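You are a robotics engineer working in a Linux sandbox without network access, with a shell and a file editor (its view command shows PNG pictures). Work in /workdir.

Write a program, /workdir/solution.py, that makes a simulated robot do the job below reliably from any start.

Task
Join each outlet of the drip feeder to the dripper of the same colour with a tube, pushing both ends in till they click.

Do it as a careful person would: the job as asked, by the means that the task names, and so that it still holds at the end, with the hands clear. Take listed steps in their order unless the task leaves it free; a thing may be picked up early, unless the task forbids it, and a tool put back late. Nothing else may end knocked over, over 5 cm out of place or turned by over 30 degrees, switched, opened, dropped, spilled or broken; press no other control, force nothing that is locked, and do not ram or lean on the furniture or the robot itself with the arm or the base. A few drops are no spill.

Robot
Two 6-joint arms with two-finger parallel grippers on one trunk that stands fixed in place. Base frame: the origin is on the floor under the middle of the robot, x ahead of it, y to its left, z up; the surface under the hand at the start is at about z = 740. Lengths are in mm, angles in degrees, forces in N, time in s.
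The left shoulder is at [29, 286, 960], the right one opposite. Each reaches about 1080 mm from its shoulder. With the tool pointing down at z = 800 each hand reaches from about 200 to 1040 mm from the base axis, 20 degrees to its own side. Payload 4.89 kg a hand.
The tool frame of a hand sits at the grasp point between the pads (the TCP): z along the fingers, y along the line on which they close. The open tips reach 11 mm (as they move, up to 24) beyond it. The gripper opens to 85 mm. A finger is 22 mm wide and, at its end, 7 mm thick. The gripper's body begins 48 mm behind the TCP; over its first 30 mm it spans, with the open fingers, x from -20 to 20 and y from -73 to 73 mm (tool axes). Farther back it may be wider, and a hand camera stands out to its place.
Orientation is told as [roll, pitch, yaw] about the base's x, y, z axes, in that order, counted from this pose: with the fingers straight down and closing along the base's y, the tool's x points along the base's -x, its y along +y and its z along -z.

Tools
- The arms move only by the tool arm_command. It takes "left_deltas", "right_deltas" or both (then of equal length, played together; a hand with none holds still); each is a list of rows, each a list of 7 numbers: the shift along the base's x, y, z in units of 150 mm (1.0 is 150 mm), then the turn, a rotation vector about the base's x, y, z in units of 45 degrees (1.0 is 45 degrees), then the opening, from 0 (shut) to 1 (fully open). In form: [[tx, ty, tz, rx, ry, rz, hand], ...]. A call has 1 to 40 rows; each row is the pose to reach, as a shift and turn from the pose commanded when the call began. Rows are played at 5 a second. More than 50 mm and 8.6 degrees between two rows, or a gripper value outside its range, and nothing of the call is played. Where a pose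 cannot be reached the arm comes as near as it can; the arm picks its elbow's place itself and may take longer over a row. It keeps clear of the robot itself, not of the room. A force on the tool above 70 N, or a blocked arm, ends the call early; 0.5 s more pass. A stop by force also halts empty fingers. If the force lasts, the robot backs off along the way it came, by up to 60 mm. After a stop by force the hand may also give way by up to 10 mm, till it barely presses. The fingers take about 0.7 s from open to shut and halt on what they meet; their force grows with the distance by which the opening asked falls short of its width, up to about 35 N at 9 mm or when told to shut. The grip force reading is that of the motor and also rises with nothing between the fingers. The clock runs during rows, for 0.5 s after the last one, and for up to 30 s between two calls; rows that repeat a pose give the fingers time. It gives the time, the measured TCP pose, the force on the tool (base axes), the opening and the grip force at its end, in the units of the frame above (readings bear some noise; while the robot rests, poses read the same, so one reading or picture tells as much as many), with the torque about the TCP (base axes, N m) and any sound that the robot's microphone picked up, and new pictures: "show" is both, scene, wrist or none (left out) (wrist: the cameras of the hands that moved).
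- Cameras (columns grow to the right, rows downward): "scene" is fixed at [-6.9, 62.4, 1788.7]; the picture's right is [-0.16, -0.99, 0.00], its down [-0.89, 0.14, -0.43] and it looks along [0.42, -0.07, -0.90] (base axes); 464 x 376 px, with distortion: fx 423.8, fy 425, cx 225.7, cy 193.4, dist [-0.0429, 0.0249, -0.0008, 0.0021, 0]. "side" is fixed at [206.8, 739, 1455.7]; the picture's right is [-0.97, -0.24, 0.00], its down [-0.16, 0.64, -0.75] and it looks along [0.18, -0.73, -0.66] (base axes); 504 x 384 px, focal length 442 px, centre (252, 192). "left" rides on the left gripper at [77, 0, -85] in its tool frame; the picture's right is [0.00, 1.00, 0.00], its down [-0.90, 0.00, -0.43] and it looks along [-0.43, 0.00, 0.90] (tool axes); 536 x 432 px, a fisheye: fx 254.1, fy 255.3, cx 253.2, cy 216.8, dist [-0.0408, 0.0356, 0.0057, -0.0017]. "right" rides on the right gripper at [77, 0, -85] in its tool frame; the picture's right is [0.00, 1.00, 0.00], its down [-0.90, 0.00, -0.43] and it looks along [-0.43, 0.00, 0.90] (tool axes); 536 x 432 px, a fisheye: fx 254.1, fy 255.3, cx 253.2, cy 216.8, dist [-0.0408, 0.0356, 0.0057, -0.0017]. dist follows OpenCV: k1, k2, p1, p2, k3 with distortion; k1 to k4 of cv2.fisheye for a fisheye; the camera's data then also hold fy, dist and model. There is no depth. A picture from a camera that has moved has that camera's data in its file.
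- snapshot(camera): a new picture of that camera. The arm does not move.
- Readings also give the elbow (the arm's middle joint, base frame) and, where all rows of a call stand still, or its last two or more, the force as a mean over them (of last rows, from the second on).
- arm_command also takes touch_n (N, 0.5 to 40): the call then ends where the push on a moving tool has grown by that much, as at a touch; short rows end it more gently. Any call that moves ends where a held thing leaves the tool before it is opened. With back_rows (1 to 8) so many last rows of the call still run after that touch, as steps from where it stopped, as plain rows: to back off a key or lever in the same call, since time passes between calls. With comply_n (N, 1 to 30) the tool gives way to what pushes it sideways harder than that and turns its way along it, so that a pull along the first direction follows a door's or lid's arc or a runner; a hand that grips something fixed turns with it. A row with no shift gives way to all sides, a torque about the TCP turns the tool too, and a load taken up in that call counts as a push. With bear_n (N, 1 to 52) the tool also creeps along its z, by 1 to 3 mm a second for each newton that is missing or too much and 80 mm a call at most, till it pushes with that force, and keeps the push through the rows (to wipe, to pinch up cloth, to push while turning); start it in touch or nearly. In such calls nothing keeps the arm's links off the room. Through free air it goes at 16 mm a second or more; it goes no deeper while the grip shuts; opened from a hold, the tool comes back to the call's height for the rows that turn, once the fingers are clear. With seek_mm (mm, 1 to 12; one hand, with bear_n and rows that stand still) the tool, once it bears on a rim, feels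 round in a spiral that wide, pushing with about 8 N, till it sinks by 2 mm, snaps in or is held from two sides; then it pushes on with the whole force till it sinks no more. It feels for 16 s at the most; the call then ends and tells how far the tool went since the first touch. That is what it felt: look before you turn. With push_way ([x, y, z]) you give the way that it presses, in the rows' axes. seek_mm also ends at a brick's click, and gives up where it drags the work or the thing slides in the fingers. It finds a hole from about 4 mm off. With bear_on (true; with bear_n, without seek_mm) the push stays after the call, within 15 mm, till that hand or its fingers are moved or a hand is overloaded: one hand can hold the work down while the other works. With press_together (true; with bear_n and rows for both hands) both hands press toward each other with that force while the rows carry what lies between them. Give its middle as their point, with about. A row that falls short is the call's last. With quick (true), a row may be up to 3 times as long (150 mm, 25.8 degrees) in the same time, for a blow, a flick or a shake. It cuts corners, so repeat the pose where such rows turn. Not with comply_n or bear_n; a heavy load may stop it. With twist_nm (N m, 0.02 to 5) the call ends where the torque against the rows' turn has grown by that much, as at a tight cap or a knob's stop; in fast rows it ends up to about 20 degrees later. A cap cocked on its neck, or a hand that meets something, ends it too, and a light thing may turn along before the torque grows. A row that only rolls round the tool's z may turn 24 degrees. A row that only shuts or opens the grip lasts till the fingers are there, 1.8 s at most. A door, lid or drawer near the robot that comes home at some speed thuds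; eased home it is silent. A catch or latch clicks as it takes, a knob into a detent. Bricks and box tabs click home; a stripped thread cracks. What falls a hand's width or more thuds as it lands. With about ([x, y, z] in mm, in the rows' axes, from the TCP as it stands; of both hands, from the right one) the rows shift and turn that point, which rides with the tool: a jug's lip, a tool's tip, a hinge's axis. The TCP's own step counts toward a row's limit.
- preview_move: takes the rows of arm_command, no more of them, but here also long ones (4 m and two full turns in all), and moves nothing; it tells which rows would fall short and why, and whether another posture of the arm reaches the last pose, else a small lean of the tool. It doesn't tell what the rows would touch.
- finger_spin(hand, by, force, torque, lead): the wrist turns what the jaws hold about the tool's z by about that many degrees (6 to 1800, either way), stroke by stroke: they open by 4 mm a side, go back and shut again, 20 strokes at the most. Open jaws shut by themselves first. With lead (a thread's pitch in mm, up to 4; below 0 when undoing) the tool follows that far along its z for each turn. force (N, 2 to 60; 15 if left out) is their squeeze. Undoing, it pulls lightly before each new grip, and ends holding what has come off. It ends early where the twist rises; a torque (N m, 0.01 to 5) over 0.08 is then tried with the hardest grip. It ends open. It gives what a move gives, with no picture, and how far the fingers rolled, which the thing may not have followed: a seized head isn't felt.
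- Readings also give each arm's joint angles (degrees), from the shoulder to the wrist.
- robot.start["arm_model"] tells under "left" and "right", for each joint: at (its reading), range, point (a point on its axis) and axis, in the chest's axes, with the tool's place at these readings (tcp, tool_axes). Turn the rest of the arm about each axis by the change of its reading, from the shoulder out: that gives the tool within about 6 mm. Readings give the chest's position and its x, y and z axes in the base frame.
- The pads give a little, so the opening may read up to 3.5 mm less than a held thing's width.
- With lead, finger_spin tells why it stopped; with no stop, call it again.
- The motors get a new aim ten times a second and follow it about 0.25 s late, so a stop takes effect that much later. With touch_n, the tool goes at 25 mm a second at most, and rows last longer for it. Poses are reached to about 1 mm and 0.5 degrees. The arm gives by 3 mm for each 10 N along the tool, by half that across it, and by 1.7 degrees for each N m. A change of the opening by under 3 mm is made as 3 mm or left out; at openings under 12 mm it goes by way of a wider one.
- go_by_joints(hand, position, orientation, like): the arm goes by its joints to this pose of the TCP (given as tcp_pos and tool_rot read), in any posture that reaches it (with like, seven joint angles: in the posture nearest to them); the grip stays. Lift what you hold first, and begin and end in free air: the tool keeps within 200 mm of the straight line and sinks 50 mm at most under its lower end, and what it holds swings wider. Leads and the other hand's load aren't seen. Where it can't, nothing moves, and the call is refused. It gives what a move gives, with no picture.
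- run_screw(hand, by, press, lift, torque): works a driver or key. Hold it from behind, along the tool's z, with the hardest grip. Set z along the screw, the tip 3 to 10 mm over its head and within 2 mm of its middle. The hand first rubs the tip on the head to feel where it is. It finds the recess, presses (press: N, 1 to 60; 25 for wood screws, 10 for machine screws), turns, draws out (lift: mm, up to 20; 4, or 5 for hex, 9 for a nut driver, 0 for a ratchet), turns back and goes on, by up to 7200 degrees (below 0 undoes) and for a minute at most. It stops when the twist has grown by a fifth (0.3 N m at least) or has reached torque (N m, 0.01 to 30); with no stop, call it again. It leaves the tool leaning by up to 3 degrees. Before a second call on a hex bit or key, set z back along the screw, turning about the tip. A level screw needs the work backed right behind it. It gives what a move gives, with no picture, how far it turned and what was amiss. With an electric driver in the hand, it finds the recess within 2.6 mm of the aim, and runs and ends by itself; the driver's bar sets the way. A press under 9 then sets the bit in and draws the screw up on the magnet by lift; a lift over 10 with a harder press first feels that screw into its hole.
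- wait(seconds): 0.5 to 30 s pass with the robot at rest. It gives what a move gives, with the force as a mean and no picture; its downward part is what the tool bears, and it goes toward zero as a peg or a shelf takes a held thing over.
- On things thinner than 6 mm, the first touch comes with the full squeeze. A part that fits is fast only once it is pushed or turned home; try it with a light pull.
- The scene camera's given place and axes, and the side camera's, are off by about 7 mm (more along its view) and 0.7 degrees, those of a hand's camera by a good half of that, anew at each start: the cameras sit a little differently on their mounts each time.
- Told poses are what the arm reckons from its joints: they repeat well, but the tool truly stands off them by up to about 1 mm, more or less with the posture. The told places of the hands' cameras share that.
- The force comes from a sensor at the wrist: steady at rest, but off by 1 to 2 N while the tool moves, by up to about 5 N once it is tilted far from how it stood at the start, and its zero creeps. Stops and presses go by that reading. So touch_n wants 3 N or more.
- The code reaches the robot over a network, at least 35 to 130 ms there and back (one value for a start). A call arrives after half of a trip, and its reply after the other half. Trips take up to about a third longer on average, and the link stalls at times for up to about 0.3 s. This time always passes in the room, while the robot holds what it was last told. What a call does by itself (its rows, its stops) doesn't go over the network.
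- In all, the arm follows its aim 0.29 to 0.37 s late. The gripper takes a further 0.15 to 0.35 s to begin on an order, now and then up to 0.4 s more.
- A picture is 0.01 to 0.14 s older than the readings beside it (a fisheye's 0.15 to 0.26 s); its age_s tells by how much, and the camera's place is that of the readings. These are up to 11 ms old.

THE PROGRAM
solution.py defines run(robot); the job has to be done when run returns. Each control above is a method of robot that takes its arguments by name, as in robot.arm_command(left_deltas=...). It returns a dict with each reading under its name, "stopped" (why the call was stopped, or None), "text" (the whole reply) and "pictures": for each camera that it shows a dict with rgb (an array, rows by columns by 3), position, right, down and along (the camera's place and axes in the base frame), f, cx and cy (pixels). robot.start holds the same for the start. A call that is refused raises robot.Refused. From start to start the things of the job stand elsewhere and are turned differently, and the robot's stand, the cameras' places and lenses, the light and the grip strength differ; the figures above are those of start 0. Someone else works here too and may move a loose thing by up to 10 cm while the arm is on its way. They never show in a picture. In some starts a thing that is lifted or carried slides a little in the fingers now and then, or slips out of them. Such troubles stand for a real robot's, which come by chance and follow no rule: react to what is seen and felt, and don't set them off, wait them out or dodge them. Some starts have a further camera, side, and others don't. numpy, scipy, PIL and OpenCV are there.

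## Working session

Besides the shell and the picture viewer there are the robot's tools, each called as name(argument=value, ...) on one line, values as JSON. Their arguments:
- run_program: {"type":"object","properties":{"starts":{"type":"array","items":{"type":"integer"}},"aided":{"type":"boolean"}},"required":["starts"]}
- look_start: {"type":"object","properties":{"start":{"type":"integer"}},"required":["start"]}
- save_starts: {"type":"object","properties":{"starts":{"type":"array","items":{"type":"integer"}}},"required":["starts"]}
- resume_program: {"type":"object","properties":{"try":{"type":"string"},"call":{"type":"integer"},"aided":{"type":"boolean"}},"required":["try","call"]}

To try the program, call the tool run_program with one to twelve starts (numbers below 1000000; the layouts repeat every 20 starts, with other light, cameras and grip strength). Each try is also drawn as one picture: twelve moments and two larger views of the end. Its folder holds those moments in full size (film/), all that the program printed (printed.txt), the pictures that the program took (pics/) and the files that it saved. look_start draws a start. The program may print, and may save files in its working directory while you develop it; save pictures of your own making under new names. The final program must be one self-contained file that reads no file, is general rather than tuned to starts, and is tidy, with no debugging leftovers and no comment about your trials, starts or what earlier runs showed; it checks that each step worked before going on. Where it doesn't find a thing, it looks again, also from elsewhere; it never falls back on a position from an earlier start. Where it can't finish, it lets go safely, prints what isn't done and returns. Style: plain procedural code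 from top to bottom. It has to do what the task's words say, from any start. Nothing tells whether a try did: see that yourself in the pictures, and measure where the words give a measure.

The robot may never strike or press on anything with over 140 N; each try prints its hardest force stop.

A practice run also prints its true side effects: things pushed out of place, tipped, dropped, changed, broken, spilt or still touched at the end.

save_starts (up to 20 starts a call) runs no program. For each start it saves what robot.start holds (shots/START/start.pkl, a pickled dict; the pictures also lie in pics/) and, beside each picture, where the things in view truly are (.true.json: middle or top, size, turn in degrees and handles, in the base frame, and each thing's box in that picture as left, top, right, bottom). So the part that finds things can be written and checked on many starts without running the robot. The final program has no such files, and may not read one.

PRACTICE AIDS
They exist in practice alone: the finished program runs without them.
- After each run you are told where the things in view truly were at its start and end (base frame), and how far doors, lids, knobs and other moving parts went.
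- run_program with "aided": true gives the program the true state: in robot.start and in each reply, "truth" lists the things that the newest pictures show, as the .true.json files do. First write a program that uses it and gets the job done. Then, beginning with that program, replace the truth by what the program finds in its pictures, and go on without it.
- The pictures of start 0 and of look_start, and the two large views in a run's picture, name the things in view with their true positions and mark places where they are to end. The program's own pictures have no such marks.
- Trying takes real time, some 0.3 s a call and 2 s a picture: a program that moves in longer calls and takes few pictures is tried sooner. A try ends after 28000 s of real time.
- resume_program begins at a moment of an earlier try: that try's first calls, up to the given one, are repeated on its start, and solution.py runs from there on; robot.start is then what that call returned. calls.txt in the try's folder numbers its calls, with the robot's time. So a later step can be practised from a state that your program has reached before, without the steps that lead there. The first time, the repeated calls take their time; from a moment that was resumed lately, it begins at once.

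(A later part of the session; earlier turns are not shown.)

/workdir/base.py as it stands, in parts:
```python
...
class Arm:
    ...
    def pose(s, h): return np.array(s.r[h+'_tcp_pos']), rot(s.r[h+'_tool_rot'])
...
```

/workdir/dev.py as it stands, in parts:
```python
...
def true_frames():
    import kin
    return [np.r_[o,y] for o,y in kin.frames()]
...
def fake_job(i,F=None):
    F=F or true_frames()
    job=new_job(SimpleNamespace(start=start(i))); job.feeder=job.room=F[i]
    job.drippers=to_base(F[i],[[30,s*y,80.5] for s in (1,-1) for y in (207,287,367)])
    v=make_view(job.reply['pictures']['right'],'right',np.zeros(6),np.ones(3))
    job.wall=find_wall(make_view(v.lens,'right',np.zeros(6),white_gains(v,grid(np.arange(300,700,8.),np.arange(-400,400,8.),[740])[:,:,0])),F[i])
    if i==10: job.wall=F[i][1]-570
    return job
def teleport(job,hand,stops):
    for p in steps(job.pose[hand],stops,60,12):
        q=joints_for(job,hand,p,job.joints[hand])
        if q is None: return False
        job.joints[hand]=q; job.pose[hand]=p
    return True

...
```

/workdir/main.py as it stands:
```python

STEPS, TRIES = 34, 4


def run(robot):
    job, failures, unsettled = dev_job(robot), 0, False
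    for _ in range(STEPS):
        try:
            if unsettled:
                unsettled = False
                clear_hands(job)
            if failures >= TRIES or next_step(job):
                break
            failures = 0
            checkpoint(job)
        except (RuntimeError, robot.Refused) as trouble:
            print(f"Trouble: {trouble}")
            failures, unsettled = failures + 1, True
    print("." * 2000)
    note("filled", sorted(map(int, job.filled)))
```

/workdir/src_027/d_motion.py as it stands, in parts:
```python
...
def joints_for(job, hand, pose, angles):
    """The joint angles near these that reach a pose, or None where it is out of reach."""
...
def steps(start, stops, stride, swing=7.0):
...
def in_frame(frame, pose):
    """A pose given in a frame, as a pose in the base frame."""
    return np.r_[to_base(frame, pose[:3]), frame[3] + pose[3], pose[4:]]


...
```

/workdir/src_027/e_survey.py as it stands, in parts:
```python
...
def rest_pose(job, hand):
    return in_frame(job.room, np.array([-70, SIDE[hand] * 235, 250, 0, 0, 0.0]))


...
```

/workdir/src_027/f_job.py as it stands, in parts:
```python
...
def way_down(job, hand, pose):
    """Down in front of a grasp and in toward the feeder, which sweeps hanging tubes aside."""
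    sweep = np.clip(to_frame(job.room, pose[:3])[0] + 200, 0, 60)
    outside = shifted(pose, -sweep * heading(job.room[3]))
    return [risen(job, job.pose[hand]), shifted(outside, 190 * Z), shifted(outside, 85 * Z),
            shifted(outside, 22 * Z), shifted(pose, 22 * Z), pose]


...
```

```bash
cd /workdir && cat src/c_tubes.py src/e_survey.py; cat x3.py x4.py show.py
```

```text
# ---------------------------------------------------------------- seeing plugs and tubes
# A plug is (x, y, z, yaw, pitch): the middle of its shoulder and the way its barb points.

def plug_point(plug, along):
    return plug[:3] + along * heading(*plug[3:])


def plug_share(view):
    """How much of each pixel a plug fills, from 0 to about 1."""
    amount, blueness = greens(view)
    tint = np.clip(2.2 - np.abs(blueness - 0.68) / 0.1, 0, 1)
    return np.clip(2 * amount / (1 + np.abs(amount)) / 0.48, 0, 1.2) * tint * (view.rgb[..., 1] > 0.2)


def held_share(view):
    """The same for a plug between the fingers, which mirrors its surroundings and so looks paler."""
    red, green, blue = cv2.split(cv2.GaussianBlur(view.rgb, (0, 0), 0.6))
    return np.clip(np.minimum((green - red) / (green + red + 0.05) / 0.18, (green - blue) / (green + blue + 0.05) / 0.05), 0, 1)


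def silhouette(eye, ways, plug, blur):
    """How much a plug's grip and collar cover of these rays from an eye."""
    axis, to_plug = heading(*plug[3:]), plug[:3] - eye
    cosine, normal = ways @ axis, np.cross(ways, axis)
    sine = np.linalg.norm(normal, axis=1) + 1e-6
    aside = np.abs(normal @ to_plug) / sine
    along = (cosine * (ways @ to_plug) - axis @ to_plug) / sine
    depth = -np.inf
    for radius, back in ((GRIP_RADIUS, GRIP), (COLLAR_RADIUS, GRIP + COLLAR)):
        bulge = np.sqrt(np.maximum(radius ** 2 - aside ** 2, 0)) * np.abs(cosine)
        depth = np.maximum(depth, np.minimum(radius - aside, bulge + np.minimum(-along, along + back * sine)))
    return 0.5 + 0.5 * np.tanh(depth / blur)


def fit_plug(views, guess, leeway, share_of=plug_share):
    """Fit a plug to its green outline in these views; gives the plug and how much of it matches."""
    seen = []
    for view in views:
        middle = plug_point(guess, -14)
        pixel_size = distance(middle, view.place) / view.lens["f"]
        ticks = np.arange(-int(26 / pixel_size), int(26 / pixel_size) + 1)
        pixels = (grid(ticks, ticks).reshape(-1, 2) + project(view, middle)).round().astype(int)
        pixels = pixels[np.all((pixels >= 0) & (pixels < view.rgb.shape[1::-1]), 1)]
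        pixels = pixels[silhouette(view.place, rays(view, pixels), guess, 4.0) > 0.02]
        share = share_of(view)[pixels[:, 1], pixels[:, 0]]
        if (share > 0.5).sum() < 10:
            return guess, 0.0
        share = np.clip((share / np.median(share[share > 0.5]) - 0.15) / 0.7, 0, 1)
        lit = (view.rgb[pixels[:, 1], pixels[:, 0], 1] > 0.3) | (share > 0.5)
        seen.append((view.place, rays(view, pixels), share, np.where(lit, 1, 0.3), pixel_size))

    def errors(plug, softness):
        misses = [(silhouette(eye, ways, plug, softness * size) - share) * weight for eye, ways, share, weight, size in seen]
        return np.concatenate(misses + [(plug - guess) / leeway])

    plug = guess
    for softness in (3.0, 0.8):
        plug = least_squares(errors, plug, args=(softness,), x_scale=[1, 1, 1, 4, 4], max_nfev=15).x
    matches = []
    for eye, ways, share, _, size in seen:
        cover = silhouette(eye, ways, plug, 0.8 * size)
        matches.append(np.minimum(cover, share).sum() / np.maximum(cover, share).sum())
    return plug, min(matches)


def mat_maps(views, points, seated):
    """Plug green and tube black at a grid of points, each taken from the nearest view that shows it."""
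    green, black = np.zeros((2, *points.shape[:2]), np.float32)
    nearest = np.full(points.shape[:2], np.inf)
    for view in views:
        share = plug_share(view)
        for plug in seated:
            ends = project(view, [plug_point(plug, 0), plug_point(plug, -GRIP - COLLAR)]).astype(int).tolist()
            cv2.line(share, *ends, 0, int(21 * view.lens["f"] / distance(plug[:3], view.place)) + 1)
        reach = np.where(in_sight(view, points), distance(points, view.place), np.inf)
        better = reach < nearest
        nearest[better] = reach[better]
        light = sample(view, view.rgb.max(-1), points)
        around = cv2.morphologyEx(light, cv2.MORPH_CLOSE, np.ones((11, 11), np.uint8))
        green[better] = sample(view, share, points)[better]
        black[better] = ((around - light) / (around + 0.05))[better]
    return np.minimum(green, 1), black


def spot_plugs(green, black, points):
    """The plugs in maps of the mat, found by laying a plug's shape on them at every yaw."""
    spacing = distance(points[0, 0], points[0, 1])
    half, yaws = int(44 / spacing), np.arange(-180, 180, 7.5)
    ticks = np.arange(-half, half + 1) * spacing
    along, aside = np.moveaxis([grid(ticks, ticks).reshape(-1, 2) @ turn(Z, yaw)[:2, :2] for yaw in yaws], -1, 0)
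    outside = np.minimum(np.maximum(np.abs(aside) - GRIP_RADIUS, np.abs(along) - GRIP / 2),
                         np.maximum(np.abs(aside) - COLLAR_RADIUS, np.abs(along + GRIP / 2) - COLLAR))
    body = np.clip(0.5 - outside / spacing, 0, 1)
    shapes = (body - 0.6 * (1 - body) * (outside < 5)) / body.sum(1, keepdims=True)
    tails = (np.abs(aside) < 3) * np.sign(-along) * (np.abs(np.abs(along) - 35) < 8)
    likely = cv2.blur(green, (5, 5)) > 0.5
    near_green, near_black = (sliding_window_view(np.pad(image, half), (len(ticks),) * 2)[likely].reshape(-1, len(ticks) ** 2)
                              for image in (green, black))
    scores = near_green @ shapes.T + 0.3 * near_black @ (tails / np.abs(tails).sum(1, keepdims=True)).T
    places, plugs = points[likely], []
    while scores.max(initial=0) > 0.36:
        place, which = np.unravel_index(scores.argmax(), scores.shape)
        plugs.append(np.r_[places[place] + GRIP / 2 * heading(yaws[which]), yaws[which], 0])
        offset = (places - plug_point(plugs[-1], -14)) @ turn(Z, yaws[which])
        scores[(np.abs(offset[:, 0]) < 21) & (np.abs(offset[:, 1]) < 11)] = 0
    return plugs


STRIDE, TUBE_STRIDES = 6.0, (66, 80)


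def tube_paths(black, points, plug):
    """The likeliest paths of the tube from a plug's tail and their scores, one stride longer each time."""
    spacing, bends = distance(points[0, 0], points[0, 1]), np.radians(np.arange(-24, 25, 6))
    paths, totals = np.r_[plug_point(plug, -GRIP - COLLAR)[:2], np.radians(plug[3] + 180)][None, None], np.zeros(1)
    for count in range(1, TUBE_STRIDES[1]):
        yaws = (paths[:, -1, 2:] + bends).ravel()
        places = np.repeat(paths[:, -1, :2], len(bends), 0) + STRIDE * np.c_[np.cos(yaws), np.sin(yaws)]
        cells = ((places - points[0, 0, :2]) / spacing)[None, :, ::-1].astype(np.float32)
        darkness = np.minimum(cv2.remap(black, cells, None, cv2.INTER_LINEAR)[0] / 0.6, 1)
        totals = (totals[:, None] - 3 * bends ** 2).ravel() + darkness
        order = np.argsort(-totals)
        kinds = np.c_[places // 3, np.degrees(yaws) % 360 // 12][order] @ [1e6, 1e3, 1]
        keep = order[np.sort(np.unique(kinds, return_index=True)[1])[:150]]
        paths, totals = np.hstack([paths[keep // len(bends)], np.c_[places, yaws][keep, None]]), totals[keep]
        yield paths, totals / count


def follow_tube(black, points, plug, others):
    """For each other plug, how well a whole tube leads there from this one."""
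    fits = np.zeros(len(others))
    tails = [plug_point(other, -GRIP - COLLAR)[:2] for other in others]
    for paths, scores in islice(tube_paths(black, points, plug), TUBE_STRIDES[0], None):
        for k, other in enumerate(others):
            arrived = (distance(paths[:, -1, :2], tails[k]) < 7) & (np.cos(paths[:, -1, 2] - np.radians(other[3])) > 0.7)
            fits[k] = max(fits[k], (arrived * scores).max())
    return fits


# ---------------------------------------------------------------- the survey

CAMERA, GAZE = np.array([77.0, 0, -85]), np.array([-0.3, 0, 0.954])


def viewing(target, angles, reach):
    """The pose from which the hand's camera sees a target clear of the fingers."""
    return pose_with(CAMERA + reach * GAZE, target, angles)


def rest_pose(job, hand):
    return in_frame(job.room, np.array([-70, SIDE[hand] * 235, 250, 0, 0, 0.0]))


def risen(job, pose):
    """A pose taken up, and more upright, to a height at which the hand passes over everything."""
    return np.r_[pose[:2], max(pose[2], job.room[2] + 200), pose[3], np.clip(pose[4], -30, 30), pose[5]]


def go_rest(job, *hands):
    """Take hands to rest; one that has reached over to the other's half goes first."""
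    for over in (True, False):
        ways = {hand: [risen(job, job.pose[hand]), rest_pose(job, hand)] for hand in hands
                if distance(job.pose[hand], rest_pose(job, hand)) > 5
                and over == (SIDE[hand] * to_frame(job.room, job.pose[hand][:3])[1] < -130)}
        if ways:
            move(job, ways)


def survey_poses(job, hand):
    """Views from many sides, which show the sockets and tell how the camera sits on the hand."""
    s = SIDE[hand]
    shots = [([30, s * 285, 80], [0, 0, 0], 230), ([0, s * 90, 41], [-s * 40, 25, 0], 240),
             ([0, s * 10, 41], [0, 30, 0], 210), ([0, s * 130, 50], [s * 40, 25, 0], 240),
             ([30, s * 260, 80], [80, 5, 0], 210), ([30, s * 260, 80], [15 + s * 15, -45, 0], 230)]
    return [in_frame(job.feeder, viewing(*shot)) for shot in shots]


def spot_feeder(job):
    """Find the feeder roughly from high over the table: at first from where the hands are, else from elsewhere."""
    for x, y in ((None, None), (480, 170), (600, 140), (380, 200))[job.room is not None:]:
        if x is not None:
            move(job, {hand: [np.array([x, SIDE[hand] * y - 70, TABLE + 380, 0, 0, 0])] for hand in HANDS})
        frame = find_feeder([look(job, hand) for hand in HANDS], TABLE)
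        if frame is not None:
            return frame
    raise RuntimeError("the feeder was not found")


def spot_drippers(job, hand):
    """Find the three drippers on a hand's side from above; gives them and the view."""
    for shift in ([0, 0, 0], [-40, -SIDE[hand] * 40, 40], [40, -SIDE[hand] * 30, 80]):
        move(job, {hand: [shifted(survey_poses(job, hand)[0], shift)]})
        view = look(job, hand)
        drippers = find_drippers(view, job.feeder, SIDE[hand])
        if drippers is not None:
            return drippers, view
    raise RuntimeError(f"the {hand} drippers were not found")


def match_colours(job, fronts, tops):
    """For each dripper, the outlet of the same colour."""
    across, places = heading(job.feeder[3] + 90), to_base(job.feeder, OUTLETS)
    outlets = np.mean([[socket_colour(view, place, across, Z) for place in places] for view in fronts], 0)
    drippers = np.array([socket_colour(tops[HANDS[k // 3]], place, X, Y) for k, place in enumerate(job.drippers)])
    return linear_sum_assignment(distance(drippers[:, None], outlets) ** 2)[1]


def survey(job):
    """Find the feeder and the drippers; the first time also the wall, the cameras' offsets and the colours."""
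    first_time = job.outlet_for is None
    job.feeder = spot_feeder(job)
    if first_time:
        job.room = job.feeder
    go_rest(job, *HANDS)
    rough, views, sightings, fronts, tops = {}, [], [], [], {}
    for hand in HANDS:
        rough[hand], tops[hand] = spot_drippers(job, hand)
    job.drippers = np.vstack([rough[hand] for hand in HANDS])
    if first_time:
        job.wall = find_wall(tops["right"], job.feeder)
    for first, hand in zip((6, 9), HANDS):
        views.append(tops[hand])
        sightings += sightings_of(tops[hand], job.feeder, dict(enumerate(rough[hand], first)), 5)
        for number, pose in enumerate(survey_poses(job, hand)[1:]):
            if room_for(job, hand, [pose]) > 0:
                move(job, {hand: [pose]})
                views.append(look(job, hand))
                if number == 1:
                    fronts.append(views[-1])
                    row = find_outlet_row(views[-1], job.feeder)
                    sightings += sightings_of(views[-1], job.feeder, dict(enumerate(row)), 11)
        go_rest(job, hand)
    for reach in (12, 4, None):
        fit = adjust_survey(views, sightings, job.feeder, job.drippers, None if first_time else job.offsets)
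        offsets, job.feeder, job.drippers, miss = fit
        note("survey", len(sightings), "miss %.2f" % miss, job.feeder, offsets)
        if reach:
            places = socket_places(job.feeder, job.drippers)
            sightings = [one for view in views for one in sightings_of(view, job.feeder, places, reach)]
    if len(sightings) < 30 - 2 * len(job.filled) or miss > 0.8 + 0.1 * len(job.filled) or not fronts:
        raise RuntimeError("the pictures of the sockets do not agree")
    if first_time:
        job.room, job.offsets, job.outlet_for = job.feeder, offsets, match_colours(job, fronts, tops)
    job.located = True
    note("drippers", to_frame(job.feeder, job.drippers).round(1).tolist(), job.outlet_for, "wall", job.wall - job.feeder[1])


# offline walk through the whole job on every layout, with nominal tubes
from dev import *
import dev,time,sys
F=true_frames()
log=[]
dev.note=lambda *a: log.append(' '.join(str(np.round(x).astype(int).tolist()) if isinstance(x,np.ndarray) else str(x) for x in a))
def mv(job,ways,*a,**k):
    for h,s in ways.items():
        if not teleport(job,h,s): raise RuntimeError('unreachable '+h)
        job.aim[h]=job.pose[h][:3]
dev.move=mv
def sg(job,h,o): job.reply[h+'_width']=4.5 if job.tubegrip else 12.9
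dev.set_grip=sg
dev.aim_at_socket=lambda job,place,*a: place
def ph(job,socket,yaw,pitch): mv(job,{job.carrier:[holding(job,socket+12*heading(yaw,pitch),yaw,pitch)]})
dev.push_home=ph
def pt(job,hand,place,*a,**k):
    if not k: 
        if place[2]<job.aim[hand][2]: return
        return mv(job,{hand:[np.r_[place,job.pose[hand][3:]]]})
    job.f=50
dev.press_to=pt
def fo(job,hand):
    f=job.f; job.f=0; return np.array([0,0,f])
dev.force_on=fo
def pk(job,hand,plug,stance):
    dev.note('pick',to_frame(job.room,plug[:3]),hand,*np.round(stance))
    job.mat.plugs=[o for o in job.mat.plugs if o is not plug]
    pose=grasp_pose(job,plug,*stance); mv(job,{hand:way_down(job,hand,pose)})
    sg(job,hand,0); job.held=np.r_[(plug[:3]-pose[:3])@tool_axes(pose),180,stance[0]]; job.carrier=hand; job.trail=[]
    dev.carry(job,[shifted(pose,25*Z)])
dev.pick=pk

def tp(black,points,plug):
    while True: yield np.array([[np.r_[plug_point(plug,-28-6*k)[:2],np.radians(plug[3]+180)] for k in range(25)]]),None
dev.tube_paths=tp
def walk(i):
    job=fake_job(i,F); f=F[i]; job.f=0; job.located=True; job.outlet_for=np.array([4,5,3,1,0,2]); job.tubegrip=False
    P=lambda x,y,yaw=90: np.r_[to_base(f,[x,y,6.5]),f[3]+yaw,0]
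    tube=lambda x,y:(P(x+22,y),P(x-22,y))
    tubes=[tube(x,y) for x in (-80,-168) for y in (385,100,-186)]
    def setmat(singles=()):
        job.mat=SimpleNamespace(tubes=list(tubes),singles=list(singles),plugs=[p for t in tubes for p in t]+list(singles),black=None,points=None); go_rest(job,*HANDS)
    second={2:(-101,81,76),0:(-198,168),4:(-148,-45),3:(-169,57,77),1:(-110,334,60),5:(-140,214,75)}
    for n,k in zip((2,0,4,3,1,5),(1,3,1,2,0,0)):
        o=job.outlet_for[n]; setmat()
        if n==3:
            start_tube(job,o); tubes[k]=(P(-104,-60,84),P(-165,-45)); setmat()
        start_tube(job,o); del tubes[k]
        setmat([P(*second[n])]); finish_tube(job,n)
        if n>2:
            setmat([P(-92,max(OUTLETS[o][1]-340,-400),-100)]); finish_tube(job,n)
        if 6+n not in job.filled: raise RuntimeError('not filled %d'%n)
    go_rest(job,*HANDS)
if __name__=='__main__':
  for i in map(int,sys.argv[1:]):
    log.clear(); t=time.time()
    try: walk(i); ok='ok'
    except RuntimeError as e: ok='FAIL '+str(e)
    print(i,ok,'%.0fs'%(time.time()-t),' | '.join(l for l in log if len(sys.argv)<3 or l.startswith(('dripper','drag')) or ' right 3' in l or ' right 28' in l or l is log[-1]).replace('dripper ','d').replace(' height ','/').replace(' room ','/').replace(' yaw ',' '))
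from x3 import *
import x3
real=dev.room_for
def detail(job,hand,stops,boxes=()):
    r0=real(job,hand,stops,boxes)
    if r0>0 or sys._getframe(1).f_code.co_name!=sys.argv[2]: return r0
    angles, other = job.joints[hand], OTHER[hand]
    others = np.vstack([link_balls(job, other, job.joints[other]), balls_at(job.pose[other])[BULK]])
    fixtures = fixture_boxes(job)+list(boxes)
    bounds = [(job.room, [-330, -2000, -500], [2000, 2000, 0]), (np.zeros(4), [-2000, -2000, 0], [2000, job.wall, 2000])]
    for pose in steps(job.pose[hand], stops, 60, 12):
        a = joints_for(job, hand, pose, angles); L=np.r_[to_frame(job.room,pose[:3]),pose[3:]].round()
        if a is None: print(hand,'unreach',L,angles.round()); return r0
        angles=a
        tool, links = balls_at(pose), link_balls(job, hand, angles)
        bulk = np.vstack([links, tool[BULK]])
        between = distance(bulk[:, None, :3], others[:, :3]) - bulk[:, 3:] - others[:, 3]
        r=np.array([gap_to_boxes(tool, fixtures), gap_to_boxes(bulk, bounds),gap_to_boxes(links, fixtures) - 10, between.min() - 20])
        if r.min()<0: print(hand,L,r.round(),angles.round()); return r0
    return r0
dev.room_for=detail
np.set_printoptions(suppress=True)
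try: walk(int(sys.argv[1]))
except RuntimeError as e: print(e)
import sys,re,cv2,glob,numpy as np
# compact log
def compact(run,t0=0):
    out=[];push=[]
    for l in open(f'runs/{run}/printed.txt'):
        l=l.rstrip()
        if re.match(r'(left|right|chest|t:)',l) or l.startswith('....') or ' survey ' in l or 'drippers [[' in l or ' seated {' in l: continue
        m=re.match(r'\s*(\d+) +(.*)',l)
        if m and int(m[1])<t0: continue
        b=m[2] if m else l
        p=re.match(r'push (\S+) (\S+) depth (\S+) load (\S+) .* (True|False)',b)
        if p:
            key=f'({float(p[1]):g},{float(p[2]):g})'
            if not push or push[-1][0]!=key: push.append([key])
            push[-1].append(f'{p[3]}/{float(p[4]):.0f}'+('!' if p[5]=='True' else '')); continue
        if push: out.append('     push '+' '.join(' '.join(x) for x in push)); push=[]
        b=re.sub(r'\s+',' ',b).replace('[ ','[').replace('-0. ','0 ').replace('. ',' ').replace(', ',' ')
        if m and (re.match(r'(fit|near|down|grip|in hand|socket|hold|checkpoint|behind|probe|heard)',b)) and out: out[-1]+=' | '+b
        else: out.append((m[1]+' ' if m else '')+b)
    return out
def maps(fs,name='v/a.png',cols=2):
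    ims=[]
    for f in fs:
        im=cv2.imread(f)[:250,40:680].copy(); cv2.putText(im,f[5:],(2,12),0,.45,(0,0,255)); ims.append(im)
    while len(ims)%cols: ims.append(ims[0]*0)
    cv2.imwrite(name,np.vstack([np.hstack(ims[i:i+cols]) for i in range(0,len(ims),cols)]))
if __name__=='__main__':
    print('\n'.join(compact(sys.argv[1],int(sys.argv[2]) if len(sys.argv)>2 else 0)))
```

```bash
cd /workdir && cat dev.py && nproc && python3 - <<'E'
from dev import *
F=true_frames()
for i in range(20): print(i, np.round(F[i],1))
E
ls runs | tail -8; python3 show.py 027_start63 | tail -40
```

```text
import glob, json, pickle, sys
import numpy as np, cv2
exec(''.join(open(f).read() for f in sorted(glob.glob('/workdir/src/[a-y]_*.py'))))
def pic(f):
    c=json.load(open(f[:-4]+'.json')); c['rgb']=cv2.imread(f)[:,:,::-1].copy(); return c
def start(i): return pickle.load(open(f'/workdir/shots/{i}/start.pkl','rb'))
def true_frames():
    import kin
    return [np.r_[o,y] for o,y in kin.frames()]
def save(name,ims,cols=1,sc=1):
    ims=[np.clip(i,0,255).astype(np.uint8) for i in ims]
    ims=[i if i.ndim==3 else np.dstack([i]*3) for i in ims]
    h=max(i.shape[0] for i in ims); w=max(i.shape[1] for i in ims)
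    ims=[np.pad(i,((0,h-i.shape[0]+2),(0,w-i.shape[1]+2),(0,0))) for i in ims]
    while len(ims)%cols: ims.append(ims[0]*0)
    im=np.vstack([np.hstack(ims[i:i+cols]) for i in range(0,len(ims),cols)])
    cv2.imwrite(name,cv2.resize(im[:,:,::-1],None,fx=sc,fy=sc,interpolation=cv2.INTER_CUBIC if sc>=1 else cv2.INTER_AREA))
def fake_job(i,F=None):
    F=F or true_frames()
    job=new_job(SimpleNamespace(start=start(i))); job.feeder=job.room=F[i]
    job.drippers=to_base(F[i],[[30,s*y,80.5] for s in (1,-1) for y in (207,287,367)])
    v=make_view(job.reply['pictures']['right'],'right',np.zeros(6),np.ones(3))
    job.wall=find_wall(make_view(v.lens,'right',np.zeros(6),white_gains(v,grid(np.arange(300,700,8.),np.arange(-400,400,8.),[740])[:,:,0])),F[i])
    if i==10: job.wall=F[i][1]-570
    return job
def teleport(job,hand,stops):
    for p in steps(job.pose[hand],stops,60,12):
        q=joints_for(job,hand,p,job.joints[hand])
        if q is None: return False
        job.joints[hand]=q; job.pose[hand]=p
    return True

DEV=SimpleNamespace(job=None)
2
0 [544.1 -20.5 749.    1.2]
1 [564.7 -96.6 749.   -3.8]
2 [ 625.6 -169.3  749.    -2.2]
3 [ 4.406e+02 -6.320e+01  7.490e+02 -4.000e-01]
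4 [481.8 -32.5 749.    3.3]
5 [569.7 -66.7 749.    3.8]
6 [528.7  20.5 749.   -5.6]
7 [557.2 -43.  749.   -1.8]
8 [469.2 -10.9 749.   -3.5]
9 [480.2 -47.5 749.   -1.8]
10 [ 512.3 -167.1  749.     4. ]
11 [532.3 -54.4 749.   -3.6]
12 [493.2 -57.8 749.   -1.5]
13 [615.9 -74.5 749.    3.2]
14 [475.8 -70.7 749.    1. ]
15 [ 5.376e+02 -8.820e+01  7.490e+02 -4.000e-01]
16 [ 4.488e+02 -8.450e+01  7.490e+02  4.000e-01]
17 [ 4.512e+02 -7.030e+01  7.490e+02  6.000e-01]
18 [ 5.569e+02 -4.550e+01  7.490e+02 -2.000e-01]
19 [479.3  -8.7 749.    2. ]
023_start0
024_start0
025_start42
025_start43
026_start3
027_start63
027_start73
028_start3
     push (0,0) 12.4/8! | checkpoint call 102
154 over 5 tubes sure 1.00 []
154 pick [-146.2 100.0 6.5 90.4 0.0] left 15 0 90.0 | fit [-145.8 99.4 9.5 89.3 -1.2] match 0.86 | near [-145.1 100.9 7.3 89.7 -0.1] match 0.91 | near flat [-145.1 100.9 7.3 89.8 -0.0] match 0.91 | down [-0.9 -0.2 0.1 -0.4 0 -0.3] [0 -0.8 1 ] | grip 12.7 held [-14.4 0 25 180 14.9] y -0.5
170 outlet 4 50 55 | in hand [0 -0.7 -0.3 0 -2.8] tip -0.9 match 0.79 | socket [0 0.5 0.7] clarity 0.30 drift 0.7 | hold [-4.7 -8.5 43.6] [75 40 125.] -15 15 | probe [0 0.] 0
     push (0,0) 2.8/1 3.9/4 6.8/4 7.8/9 9.3/14 | heard snap
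     push (0,0) 13.4/8! | checkpoint call 134
198 over 4 tubes sure 1.00 [[-199.2 167.1 6.5 90.4 0.0]]
198 pick [-199.2 167.1 6.5 90.4 0.0] left 32 0 90.0 | fit [-197.2 167.5 9.0 87.5 -0.5] match 0.82 | near [-197.2 168.4 7.8 87.9 -0.6] match 0.88 | near flat [-197.2 168.7 7.7 87.9 -0.0] match 0.88 | down [-0.1 -0.3 -0.1 0 0.2 -0.1] [-0.6 -0.8 1.6] | grip 12.7 held [-10.9 0 30.9 180 32.1] y 0.1
215 dripper 0 yaw 52.5 room 13 height 110 | in hand [0 -0.5 0.2 0 -0.3] tip 0.2 match 0.87 | socket [0.5 0 0 ] clarity 0.75 drift 0.5 | probe [0 0.] 0
     push (0,0) 2.0/1 3.3/3 6.2/4 7.7/10 | heard snap
     push (0,0) 11.1/7! | checkpoint call 161
239 over 4 tubes sure 1.00 []
239 pick [-57.2 -184.4 6.5 90.4 0.0] right 8 5 90.0 | fit [-58.3 -185.8 6.5 89.3 -2.5] match 0.84 | near [-58.3 -185.4 6.1 89.3 -1.6] match 0.91 | near flat [-58.3 -185.3 6.3 89.5 -0.0] match 0.91 | down [-0.3 0 0.3 0 -0.1 0.2] [-0.1 0 0.5] | grip 12.7 held [-14.5 0 23.8 180 7.9] y -0.6
256 outlet 0 50 55 | in hand [0 0.7 -0.5 0 -0.3] tip -0.5 match 0.75 | socket [0 0.4 -0.1] clarity 0.50 drift -0.7 | hold [-5.6 11 42 ] [75 -42 125.] -15 15 | probe [0 0.] 0
     push (0,0) 1.7/3 3.3/5 5.8/5 7.0/10 8.3/15 | heard snap
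     push (0,0) 12.1/9! | checkpoint call 194
286 over 3 tubes sure 1.00 [[-148.2 -44.0 6.5 90.4 0.0]]
286 drag right [-148.1 -55 24 ] [-90.1 -389.2 26 ] yaw -90 to 80 | grip 12.7 [0.9 -0.6 2.1] | checkpoint call 207
314 over 3 tubes sure 0.94 [[-128.8 -422.1 6.5 -112.1 0.0]]
314 pick [-128.8 -422.1 6.5 -112.1 0.0] right 36 -5 -112.5 | fit [-128.4 -421.5 6.6 -114.4 3.1] match 0.88 | near [-128.2 -422.1 5.0 -113.3 -2.4] match 0.88 | near flat [-128.4 -422.2 5.3 -113.5 -0.0] match 0.86 | down [0.3 -0.4 0 0 0.1 -0.3] [-0.1 0.8 -0.2] | grip 12.7 held [-7.6 0 33.7 180 36 ] y -0.2
331 dripper 4 yaw -37.5 room 11 height 110 | in hand [0 -0.3 -0.2 0 2.1] tip 0.3 match 0.86 | socket [0 1.2 0 ] clarity 1.04 drift 0.3 | probe [0 0.] 0
     push (0,0) 3.3/3 4.1/5 6.3/5 7.7/11 9.5/17 | heard snap
     push (0,0) 13.8/8! | checkpoint call 235
358 over 3 tubes sure 1.00 []
362 drag left [-190.2 -231.3 24 ] [-166.3 -90.9 26 ] yaw 90 to 90
366 short t: 365.7
Trouble: an arm fell short of its goal
377 over 3 tubes sure 1.00 []
382 drag left [-190.2 -231.3 24 ] [-166.3 -90.9 26 ] yaw 90 to 90
386 short t: 385.6
Trouble: an arm fell short of its goal
397 over 3 tubes sure 1.00 []
402 drag left [-190.8 -231.2 24 ] [-166.9 -90.9 26 ] yaw 84 to 84
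406 short t: 405.6
Trouble: an arm fell short of its goal
417 over 3 tubes sure 1.00 []
421 drag left [-190.8 -231.2 24 ] [-166.9 -90.9 26 ] yaw 84 to 84
425 short t: 425.1
Trouble: an arm fell short of its goal
434 filled [0 3 4 6 8 10]
```

```bash
cd /workdir && python3 show.py 027_start73 2>/dev/null || ls runs
```

```text
50 checkpoint call 40
58 over 6 tubes sure 0.88 []
58 pick [-57.1 98.7 6.5 86.5 0.0] left 25 -5 90.0 | fit [-58.6 99.7 7.4 88.4 -2.7] match 0.84 | near [-58.1 101.4 6.2 88.7 -1.8] match 0.87 | near flat [-58.0 101.8 6.2 89.0 -0.0] match 0.87 | down [-0.1 -0.3 0.6 0.2 0.1 0.3] [-2.5 -2.8 -0.3] | grip 12.7 held [-11.7 0 30.9 180 25.1] y -0.0
76 outlet 3 50 55 | in hand [0 -0.1 1.5 0 3.8] tip 2.3 match 0.79 | socket [0 0.3 0.1] clarity 0.33 drift 0.1 | hold [-3.9 -8 40.1] [75 0 125.] -15 15 | probe [0 0.] 0
     push (0,0) 2.7/0 4.1/3 5.4/6 8.2/8 9.5/13 10.2/16 | heard snap
     push (0,0) 13.8/10! | checkpoint call 74
106 over 5 tubes sure 1.00 [[-101.8 80.3 6.5 79.0 0.0]]
106 pick [-101.8 80.3 6.5 79.0 0.0] left 32 0 82.5 | fit [-101.4 80.2 7.2 76.3 -5.7] match 0.86 | near [-100.8 81.9 6.2 77.5 -3.0] match 0.87 | near flat [-100.7 82.6 6.2 77.9 -0.0] match 0.87 | down [0.3 -0.5 0.8 0.1 -0.1 -0.1] [-3.2 -3.5 0.3] | grip 12.7 held [-10.5 0 32 180 31.9] y 0.3
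124 dripper 2 yaw 52.5 room 13 height 54 | in hand [0 -0.3 0.4 0 3.3] tip 1.1 match 0.88 | socket [0.2 0.6 0 ] clarity 0.65 drift 0.3 | probe [0 0.] 0
     push (0,0) 3.4/3 4.7/4 6.4/7 8.7/9 9.8/14 12.3/11 | heard snap
     push (0,0) 14.6/14! | checkpoint call 103
150 over 5 tubes sure 1.00 []
150 pick [-145.6 101.1 6.5 86.5 0.0] left 15 0 90.0 | fit [-146.1 100.4 7.3 88.6 -3.2] match 0.87 | near [-146.3 101.0 6.9 89.2 -2.1] match 0.92 | near flat [-146.3 101.1 7.1 89.5 -0.0] match 0.92 | down [0 -0.4 0.7 0.1 0 -0.4] [-1.6 -1.1 -0.2] | grip 12.7 held [-14.3 0 25.5 180 15 ] y 0.1
165 outlet 4 50 55 | in hand [0 -0.5 0 0 1.6] tip 0.4 match 0.75 | socket [0 0.4 0.2] clarity 0.24 drift 0.5 | hold [-3.6 -7.4 39.4] [75 40 125.] -15 15 | probe [0 0.] 0
     push (0,0) 2.6/2 3.7/5 6.2/4 7.8/9 8.9/14 | heard snap
     push (0,0) 13.3/8! | checkpoint call 136
194 over 4 tubes sure 1.00 [[-201.5 169.0 6.5 94.0 0.0]]
194 pick [-201.5 169.0 6.5 94.0 0.0] left 32 0 97.5 | fit [-198.6 169.6 8.2 88.4 -2.1] match 0.87 | near [-199.0 170.4 7.2 89.8 -4.7] match 0.87 | near flat [-198.9 171.8 6.9 89.3 -0.0] match 0.86 | down [-0.1 -0.1 -0.3 -0.1 -0.1 -0.1] [-3.1 -3 0.2] | grip 12.7 held [-10.9 0 30.6 180 31.8] y -0.0
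211 dripper 0 yaw 52.5 room 13 height 110 | in hand [0 -0.7 0.7 0 2.6] tip 1.3 match 0.87 | socket [0.1 0.5 0 ] clarity 0.74 drift 0.7 | probe [0 0.] 0
     push (0,0) 2.9/2 4.0/4 6.8/6 8.2/11 | heard snap
     push (0,0) 12.1/8! | checkpoint call 163
234 over 4 tubes sure 1.00 []
234 pick [-56.4 -185.4 6.5 86.5 0.0] right 15 0 90.0 | fit [-58.3 -186.5 8.7 88.3 -3.6] match 0.87 | near [-57.9 -185.5 7.0 89.4 -1.8] match 0.92 | near flat [-57.9 -185.3 7.1 89.6 -0.0] match 0.92 | down [0.3 -0.4 -0.1 0.2 0 -0.1] [0 1 0.2] | grip 12.7 held [-14.7 0 24.8 180 15 ] y 0.2
250 outlet 0 50 55 | in hand [0 -0.8 1.4 0 4.6] tip 2.3 match 0.83 | socket [0 0.9 0.2] clarity 0.59 drift 0.8 | hold [-6.4 10.4 42.7] [75 -42 125.] -15 15 | probe [0 0.] 0
     push (0,0) 1.8/4 2.8/5 5.8/7 7.2/13 | heard snap
     push (0,0) 11.2/10! | checkpoint call 196
279 over 3 tubes sure 1.00 [[-146.9 -44.7 6.5 94.0 0.0]]
279 drag right [-146.2 -55.7 24 ] [-90.1 -389.2 26 ] yaw -82 to 84 | grip 12.7 [0.6 0.2 2.2] | checkpoint call 209
307 over 3 tubes sure 1.00 [[-122.1 -425.5 6.5 -108.5 0.0]]
307 pick [-122.1 -425.5 6.5 -108.5 0.0] right 32 0 -105.0 | fit [-121.9 -426.0 3.5 -112.9 6.2] match 0.88 | near [-121.9 -423.7 4.1 -110.4 -3.3] match 0.88 | near flat [-122.1 -424.0 4.6 -110.6 -0.0] match 0.84 | down [-0.3 0.3 -0.3 -0.2 -0.1 -0.1] [-0.7 -0.6 2.5] | grip 12.7 held [-9.9 0 32.5 180 31.9] y 0.4
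322 dripper 4 yaw -30.0 room 13 height 110 | in hand [0 -1.1 -0.9 0 0.8] tip -0.8 match 0.90 | socket [-1.4 0.3 0 ] clarity 1.06 drift 1.1 | probe [0 0.] 0
     push (0,0) -0.2/9 | probe [2.5 0 ] 0
     push (0,0) -0.3/10 | probe [-2.5 0 ] 0
     push (0,0) 1.7/2 2.5/4 5.6/6 6.7/12 | heard snap
     push (0,0) 10.2/9! | checkpoint call 243
358 over 3 tubes sure 1.00 []
358 drag right [-189.3 -195.8 24 ] [-165 -56 26.] yaw -90 to -86 | grip 12.7 [0.4 0.6 1.6] | checkpoint call 255
379 over 3 tubes sure 0.88 []
379 pick [-93.1 -69.3 6.5 71.5 0.0] right 15 0 75.0 | fit [-93.5 -69.3 7.6 73.4 -2.3] match 0.87 | near [-93.7 -69.0 6.9 74.3 -2.6] match 0.91 | near flat [-93.6 -68.8 7.2 74.5 -0.0] match 0.90 | down [-0.1 0 0.5 0.1 -0.1 0.2] [-0.1 0.1 0.1] | grip 12.7 held [-14.1 0 25.3 180 14.9] y -0.2
394 outlet 1 50 55 | in hand [0 -0.8 2.4 0 4.5] tip 3.3 match 0.86 | socket [0 0.7 0.2] clarity 0.37 drift 0.8 | hold [-7.6 12.9 43.6] [75 -40 125.] -15 15 | probe [0 0.] 0
     push (0,0) 2.2/3 3.6/6 6.1/6 7.2/11 | heard snap
     push (0,0) 11.5/8! | checkpoint call 288
423 over 2 tubes sure 1.00 [[-163.3 58.5 6.5 79.0 0.0]]
423 drag right [-165.4 47.7 24 ] [-90.1 -389.2 26 ] yaw -98 to 84 | grip 12.7 [1.8 0.1 2.2] | checkpoint call 301
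450 over 2 tubes sure 1.00 [[-111.3 -396.1 6.5 -108.5 0.0]]
450 pick [-111.3 -396.1 6.5 -108.5 0.0] right 32 0 -105.0 | fit [-112.0 -398.7 3.9 -111.2 4.8] match 0.87 | near [-112.2 -396.4 5.3 -109.3 -1.6] match 0.89 | near flat [-112.3 -396.5 5.5 -109.9 -0.0] match 0.88 | down [-0.3 -0.2 0 0.1 0 0.3] [-1.1 -0.4 1.9] | grip 12.7 held [-9.9 0 31.5 180 32 ] y -0.0
464 dripper 3 yaw -30.0 room 10 height 110 | in hand [0 -1.2 -0.1 0 2.1] tip 0.4 match 0.89 | socket [-0.5 0.6 0 ] clarity 0.72 drift 1.2 | probe [0 0.] 0
     push (0,0) 2.2/3 4.5/3 6.0/8 7.2/12 | heard snap
     push (0,0) 11.3/11! | checkpoint call 329
489 over 2 tubes sure 1.00 []
489 pick [-56.0 385.6 6.5 86.5 0.0] left 15 0 90.0 | fit [-56.7 384.2 7.2 87.0 -7.0] match 0.83 | near [-56.2 386.1 6.1 89.0 -1.8] match 0.89 | near flat [-56.2 386.3 6.2 89.3 -0.0] match 0.89 | down [0.3 0 0.9 -0.1 -0.3 0.1] [-1.1 -1.7 0.1] | grip 12.7 held [-14 0 25.8 180 14.7] y 0.3
503 outlet 5 50 55 | in hand [0 -0.4 0.4 0 4.8] tip 1.4 match 0.78 | socket [0 0.3 1 ] clarity 0.41 drift 0.4 | hold [-3.9 -8.3 39.5] [75 80 125.] -15 15 | probe [0 0.] 0
     push (0,0) 1.9/0 3.6/3 5.5/6 8.5/5 9.9/11 10.6/14 | heard snap
     push (0,0) 14.2/8! | checkpoint call 364
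536 over 1 tubes sure 1.00 [[-111.0 330.4 6.5 56.5 0.0]]
536 pick [-111.0 330.4 6.5 56.5 0.0] left 32 0 60.0 | fit [-111.6 331.1 7.2 59.4 -7.3] match 0.82 | near [-110.2 333.0 5.5 60.4 -8.0] match 0.82 | near flat [-109.2 334.7 5.6 61.3 -0.0] match 0.79 | down [-0.1 0 0.2 0.2 -0.2 -0.3] [-1.3 -2.7 -0.5] | grip 12.7 held [-10.1 0 31.9 180 31.8] y -0.1
549 dripper 1 yaw 37.5 room 10 height 110 | in hand [0 -0.2 0 0 2.9] tip 0.6 match 0.85 | socket [0.5 0.1 0 ] clarity 0.85 drift 0.2 | probe [0 0.] 0
     push (0,0) 3.1/0 5.1/2 7.3/6 9.3/7 10.4/14 10.9/17 | behind 8.1 [-1.3 -0.8 7.3]
     push (9,0) 0.7/9 | heard snap
     push (9,0) 5.0/6! | checkpoint call 397
580 over 1 tubes sure 1.00 []
580 pick [-144.6 386.6 6.5 86.5 0.0] left 15 0 90.0 | fit [-144.7 384.7 8.2 88.3 -2.7] match 0.88 | near [-144.0 386.7 5.8 88.7 -2.6] match 0.88 | near flat [-144.0 386.9 6.0 89.1 -0.0] match 0.88 | down [0.1 0 0.6 -0.1 0.3 0.1] [-1.4 -1.4 -0.1] | grip 12.7 held [-13.8 0 25.9 180 15.3] y 0.0
594 outlet 2 50 55 | in hand [0 -0.3 -0.7 0 0.1] tip -0.7 match 0.71 | socket [0 0.3 0.6] clarity 0.20 drift 0.3 | hold [-3.7 -7.4 40.9] [75 -40 125.] -15 15 | probe [0 0.] 0
     push (0,0) 2.7/0 4.3/4 7.1/5 8.0/8 9.4/13 10.6/17 | heard snap | behind 7.2 [1.1 0.2 0.9] | checkpoint call 434
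629 over 0 tubes sure 1.00 [[-140.1 216.4 6.5 79.0 0.0]]
632 drag right [-142.2 205.6 24 ] [-90.1 -349.2 26 ] yaw -98 to 84 | grip 12.7 [-0.3 0.4 2.8] | checkpoint call 448
658 over 0 tubes sure 1.00 [[-117.3 -347.6 6.5 -108.5 0.0]]
658 pick [-117.3 -347.6 6.5 -108.5 0.0] right 32 0 -105.0 | fit [-118.3 -348.4 4.1 -112.3 3.0] match 0.86 | near [-118.5 -346.9 5.3 -111.5 -1.2] match 0.89 | near flat [-118.6 -347.0 5.4 -111.6 -0.0] match 0.88 | down [0.1 0.1 0.4 -0.1 0.1 0.3] [-0.1 -0.4 1 ] | grip 12.7 held [-10 0 32 180 32.1] y -0.0
672 dripper 5 yaw -7.5 room 16 height 55 | in hand [0 -1.1 0.5 0 4.6] tip 1.5 match 0.85 | socket [-1.2 0.4 0 ] clarity 0.55 drift 1.1 | probe [0 0.] 0
     push (0,0) 2.5/4 3.5/7 5.6/8 7.3/14 | heard snap
     push (0,0) 11.5/10! | checkpoint call 476
698 over 0 tubes sure 1.00 []
698 filled [0 1 2 3 4 5 6 7 8 9 10 11]
```

```bash
cd /workdir && cat > y1.py <<'E'
from dev import *
F=true_frames()
job=fake_job(3,F)
teleport(job,'right',[rest_pose(job,'right')])
for y in (-170,-200,-231):
  for x in (-190,-205):
    out=[]
    for yaw in (-90,90):
      for tilt in (0,-20,20):
        for roll in (0,4,7,10,13,16):
          p=in_frame(job.room,np.array([x,y,24,yaw,tilt,roll*np.sign(yaw)*1.0]))
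          a=job.joints['right']
          for q in steps(job.pose['right'],way_down(job,'right',p),60,12):
              a=joints_for(job,'right',q,a)
              if a is None: break
          if a is not None: out.append((yaw,tilt,roll,int(a[2]),int(a[4]))); break
    print(x,y,out)
E
python3 y1.py
```

```text
-190 -170 [(-90, 0, 7, 156, 88), (-90, 20, 0, 150, 106), (90, 0, 7, 156, 88), (90, -20, 0, 150, 106)]
-205 -170 [(-90, 0, 10, 156, 87), (-90, 20, 0, 151, 106), (90, 0, 10, 156, 87), (90, -20, 0, 151, 106)]
-190 -200 [(-90, 0, 10, 157, 88), (-90, 20, 0, 154, 107), (90, 0, 10, 157, 88), (90, -20, 0, 154, 107)]
-205 -200 [(-90, 0, 13, 157, 88), (-90, 20, 0, 155, 107), (90, 0, 13, 157, 88), (90, -20, 0, 155, 107)]
-190 -231 [(-90, 0, 16, 156, 90), (-90, 20, 4, 155, 107), (90, 0, 16, 156, 90), (90, -20, 4, 155, 107)]
-205 -231 [(-90, 20, 4, 157, 107), (90, -20, 4, 157, 107)]
```

```bash
cd /workdir && head -c 3500 runs/028_start3/printed.txt; echo; grep -h -A3 "short t" runs/027_start63/printed.txt | head -12; cat ed.py build.sh lint.py
```

```text
................................................................................................................................................................................................................................................................................................................................................................................................................................................................................................................................................................................................................................................................................................................................................................................................................................................................................................................................................................................................................................................................................................................................................................................................................................................................................................................................................................................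................................................................................................................................................................................................................................................................................................................................................................................................................................................................................................................................................................................................................................................................................................

  366 short t: 365.7
left_tcp_pos: [247.9, -259.0, 965.2]
left_tool_rot: [0.2, -0.1, 83.5]
left_force: [0.0, -0.1, -0.3]
--
  386 short t: 385.6
left_tcp_pos: [248.7, -253.5, 964.9]
left_tool_rot: [-0.1, -0.3, 82.7]
left_force: [0.1, 0.4, -0.7]
--
  406 short t: 405.6
left_tcp_pos: [247.8, -258.5, 965.9]
import re
def sub(path, a, b, n=1):
    path='/workdir/src/'+path if not path.startswith('/') else path
    s=open(path).read(); assert a in s,(path,a); open(path,'w').write(s.replace(a,b) if n==0 else s.replace(a,b,n))
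def setdef(path, name, text):
    """replace a top-level def"""
    path='/workdir/src/'+path
    s=open(path).read()
    m=re.search(r'^def %s\(.*?(?=^\S|\Z)'%name, s, re.S|re.M); 
    m=re.search(r'^def %s\([^\n]*\n(?:[ \t][^\n]*\n|\n)*'%name, s, re.M); assert m,name
    open(path,'w').write(s[:m.start()]+(text.strip('\n')+'\n\n\n' if text.strip() else '')+s[m.end():])
#!/bin/sh
cd /workdir && cat src/[a-z]_*.py main.py > solution.py && python3 -c "import ast;ast.parse(open('solution.py').read())" && wc -l solution.py
import ast,builtins,sys,symtable
src=open(sys.argv[1] if len(sys.argv)>1 else 'solution.py').read()
top=symtable.symtable(src,'s','exec')
defined={s.get_name() for s in top.get_symbols() if s.is_assigned() or s.is_imported() or s.is_namespace()}|set(dir(builtins))
used=set()
def walk(t):
    for s in t.get_symbols():
        if s.is_referenced() and (s.is_global() or t is top):
            used.add(s.get_name())
            if s.get_name() not in defined: print('undefined',s.get_name(),'in',t.get_name())
    for c in t.get_children(): walk(c)
walk(top)
print('unused:',sorted(defined-used-set(dir(builtins))))
tree=ast.parse(src)
for f in ast.walk(tree):
    if isinstance(f,ast.FunctionDef):
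        names=[n for n in ast.walk(f) if isinstance(n,ast.Name)]
        st={n.id for n in names if isinstance(n.ctx,ast.Store)}|{a.arg for a in f.args.args}; ld={n.id for n in names if isinstance(n.ctx,ast.Load)}
        if st-ld-{'_'}: print('unused local',f.name,st-ld-{'_'})
```

```bash
cd /workdir && ls runs/028_start3 runs/026_start3; cat runs/028_start3/calls.txt | tail -5 | cut -c1-400; head -c 1500 runs/026_start3/printed.txt | tr -s '.' ; grep -h -A22 "short t" runs/027_start63/printed.txt | sed -n 15,23p | cut -c1-300; ls -la runs/028_start3/*; 
```

```text
runs/026_start3:
calls.txt
film
film.png
pics
previews.pkl
printed.txt
solution.py

runs/028_start3:
calls.txt
film
film.png
out.txt
pics
printed.txt
solution.py
285 29.2 s preview_move
286 29.3 s preview_move
287 29.4 s preview_move
288 29.5 s preview_move
289 29.6 s preview_move
.right_width: 21.6
right_gripper_force: 0.1
right_joint angles: [-27.7, -18.5, 0.0, 107.4, 88.9, 90.0, -27.5]
right_elbow: [-56.0, -351.3, 1362.9]
left joints allow a turn about the tool's z of: [40.0, -20.0]
chest position: [0.1, -0.0, 960.1]
chest axes: [[1.0, -0.0001, 0.0], [0.0001, 1.0, -0.0001], [0.0, 0.0001, 1.0]]
Trouble: an arm fell short of its goal
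  377 over 3 tubes sure 1.00 []
-rw-r--r-- 1 agent agent   6754 Jan  1  1970 runs/028_start3/calls.txt
-rw-r--r-- 1 agent agent 894658 Jan  1  1970 runs/028_start3/film.png
-rw-r--r-- 1 agent agent    595 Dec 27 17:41 runs/028_start3/out.txt
-rw-r--r-- 1 agent agent   2001 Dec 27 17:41 runs/028_start3/printed.txt
-rw-r--r-- 1 agent agent  67038 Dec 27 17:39 runs/028_start3/solution.py

runs/028_start3/film:
total 2336
drwxr-xr-x 2 agent agent   4096 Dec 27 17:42 .
drwxr-xr-x 4 agent agent   4096 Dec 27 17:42 ..
-rw-r--r-- 1 agent agent 207942 Jan  1  1970 00_0s.png
-rw-r--r-- 1 agent agent 193380 Jan  1  1970 01_5s.png
-rw-r--r-- 1 agent agent 193380 Jan  1  1970 02_5s.png
-rw-r--r-- 1 agent agent 193128 Jan  1  1970 03_10s.png
-rw-r--r-- 1 agent agent 193128 Jan  1  1970 04_10s.png
-rw-r--r-- 1 agent agent 193170 Jan  1  1970 05_15s.png
-rw-r--r-- 1 agent agent 193170 Jan  1  1970 06_15s.png
-rw-r--r-- 1 agent agent 193222 Jan  1  1970 07_20s.png
-rw-r--r-- 1 agent agent 193222 Jan  1  1970 08_20s.png
-rw-r--r-- 1 agent agent 193112 Jan  1  1970 09_25s.png
-rw-r--r-- 1 agent agent 193112 Jan  1  1970 10_25s.png
-rw-r--r-- 1 agent agent 205741 Jan  1  1970 11_30s.png

runs/028_start3/pics:
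total 1084
drwxr-xr-x 2 agent agent   4096 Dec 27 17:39 .
drwxr-xr-x 4 agent agent   4096 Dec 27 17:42 ..
-rw-r--r-- 1 agent agent    270 Jan  1  1970 000_left.json
-rw-r--r-- 1 agent agent 285540 Jan  1  1970 000_left.png
-rw-r--r-- 1 agent agent    273 Jan  1  1970 000_right.json
-rw-r--r-- 1 agent agent 309066 Jan  1  1970 000_right.png
-rw-r--r-- 1 agent agent    275 Jan  1  1970 000_scene.json
-rw-r--r-- 1 agent agent 216353 Jan  1  1970 000_scene.png
-rw-r--r-- 1 agent agent    197 Jan  1  1970 000_side.json
-rw-r--r-- 1 agent agent 267670 Jan  1  1970 000_side.png
```

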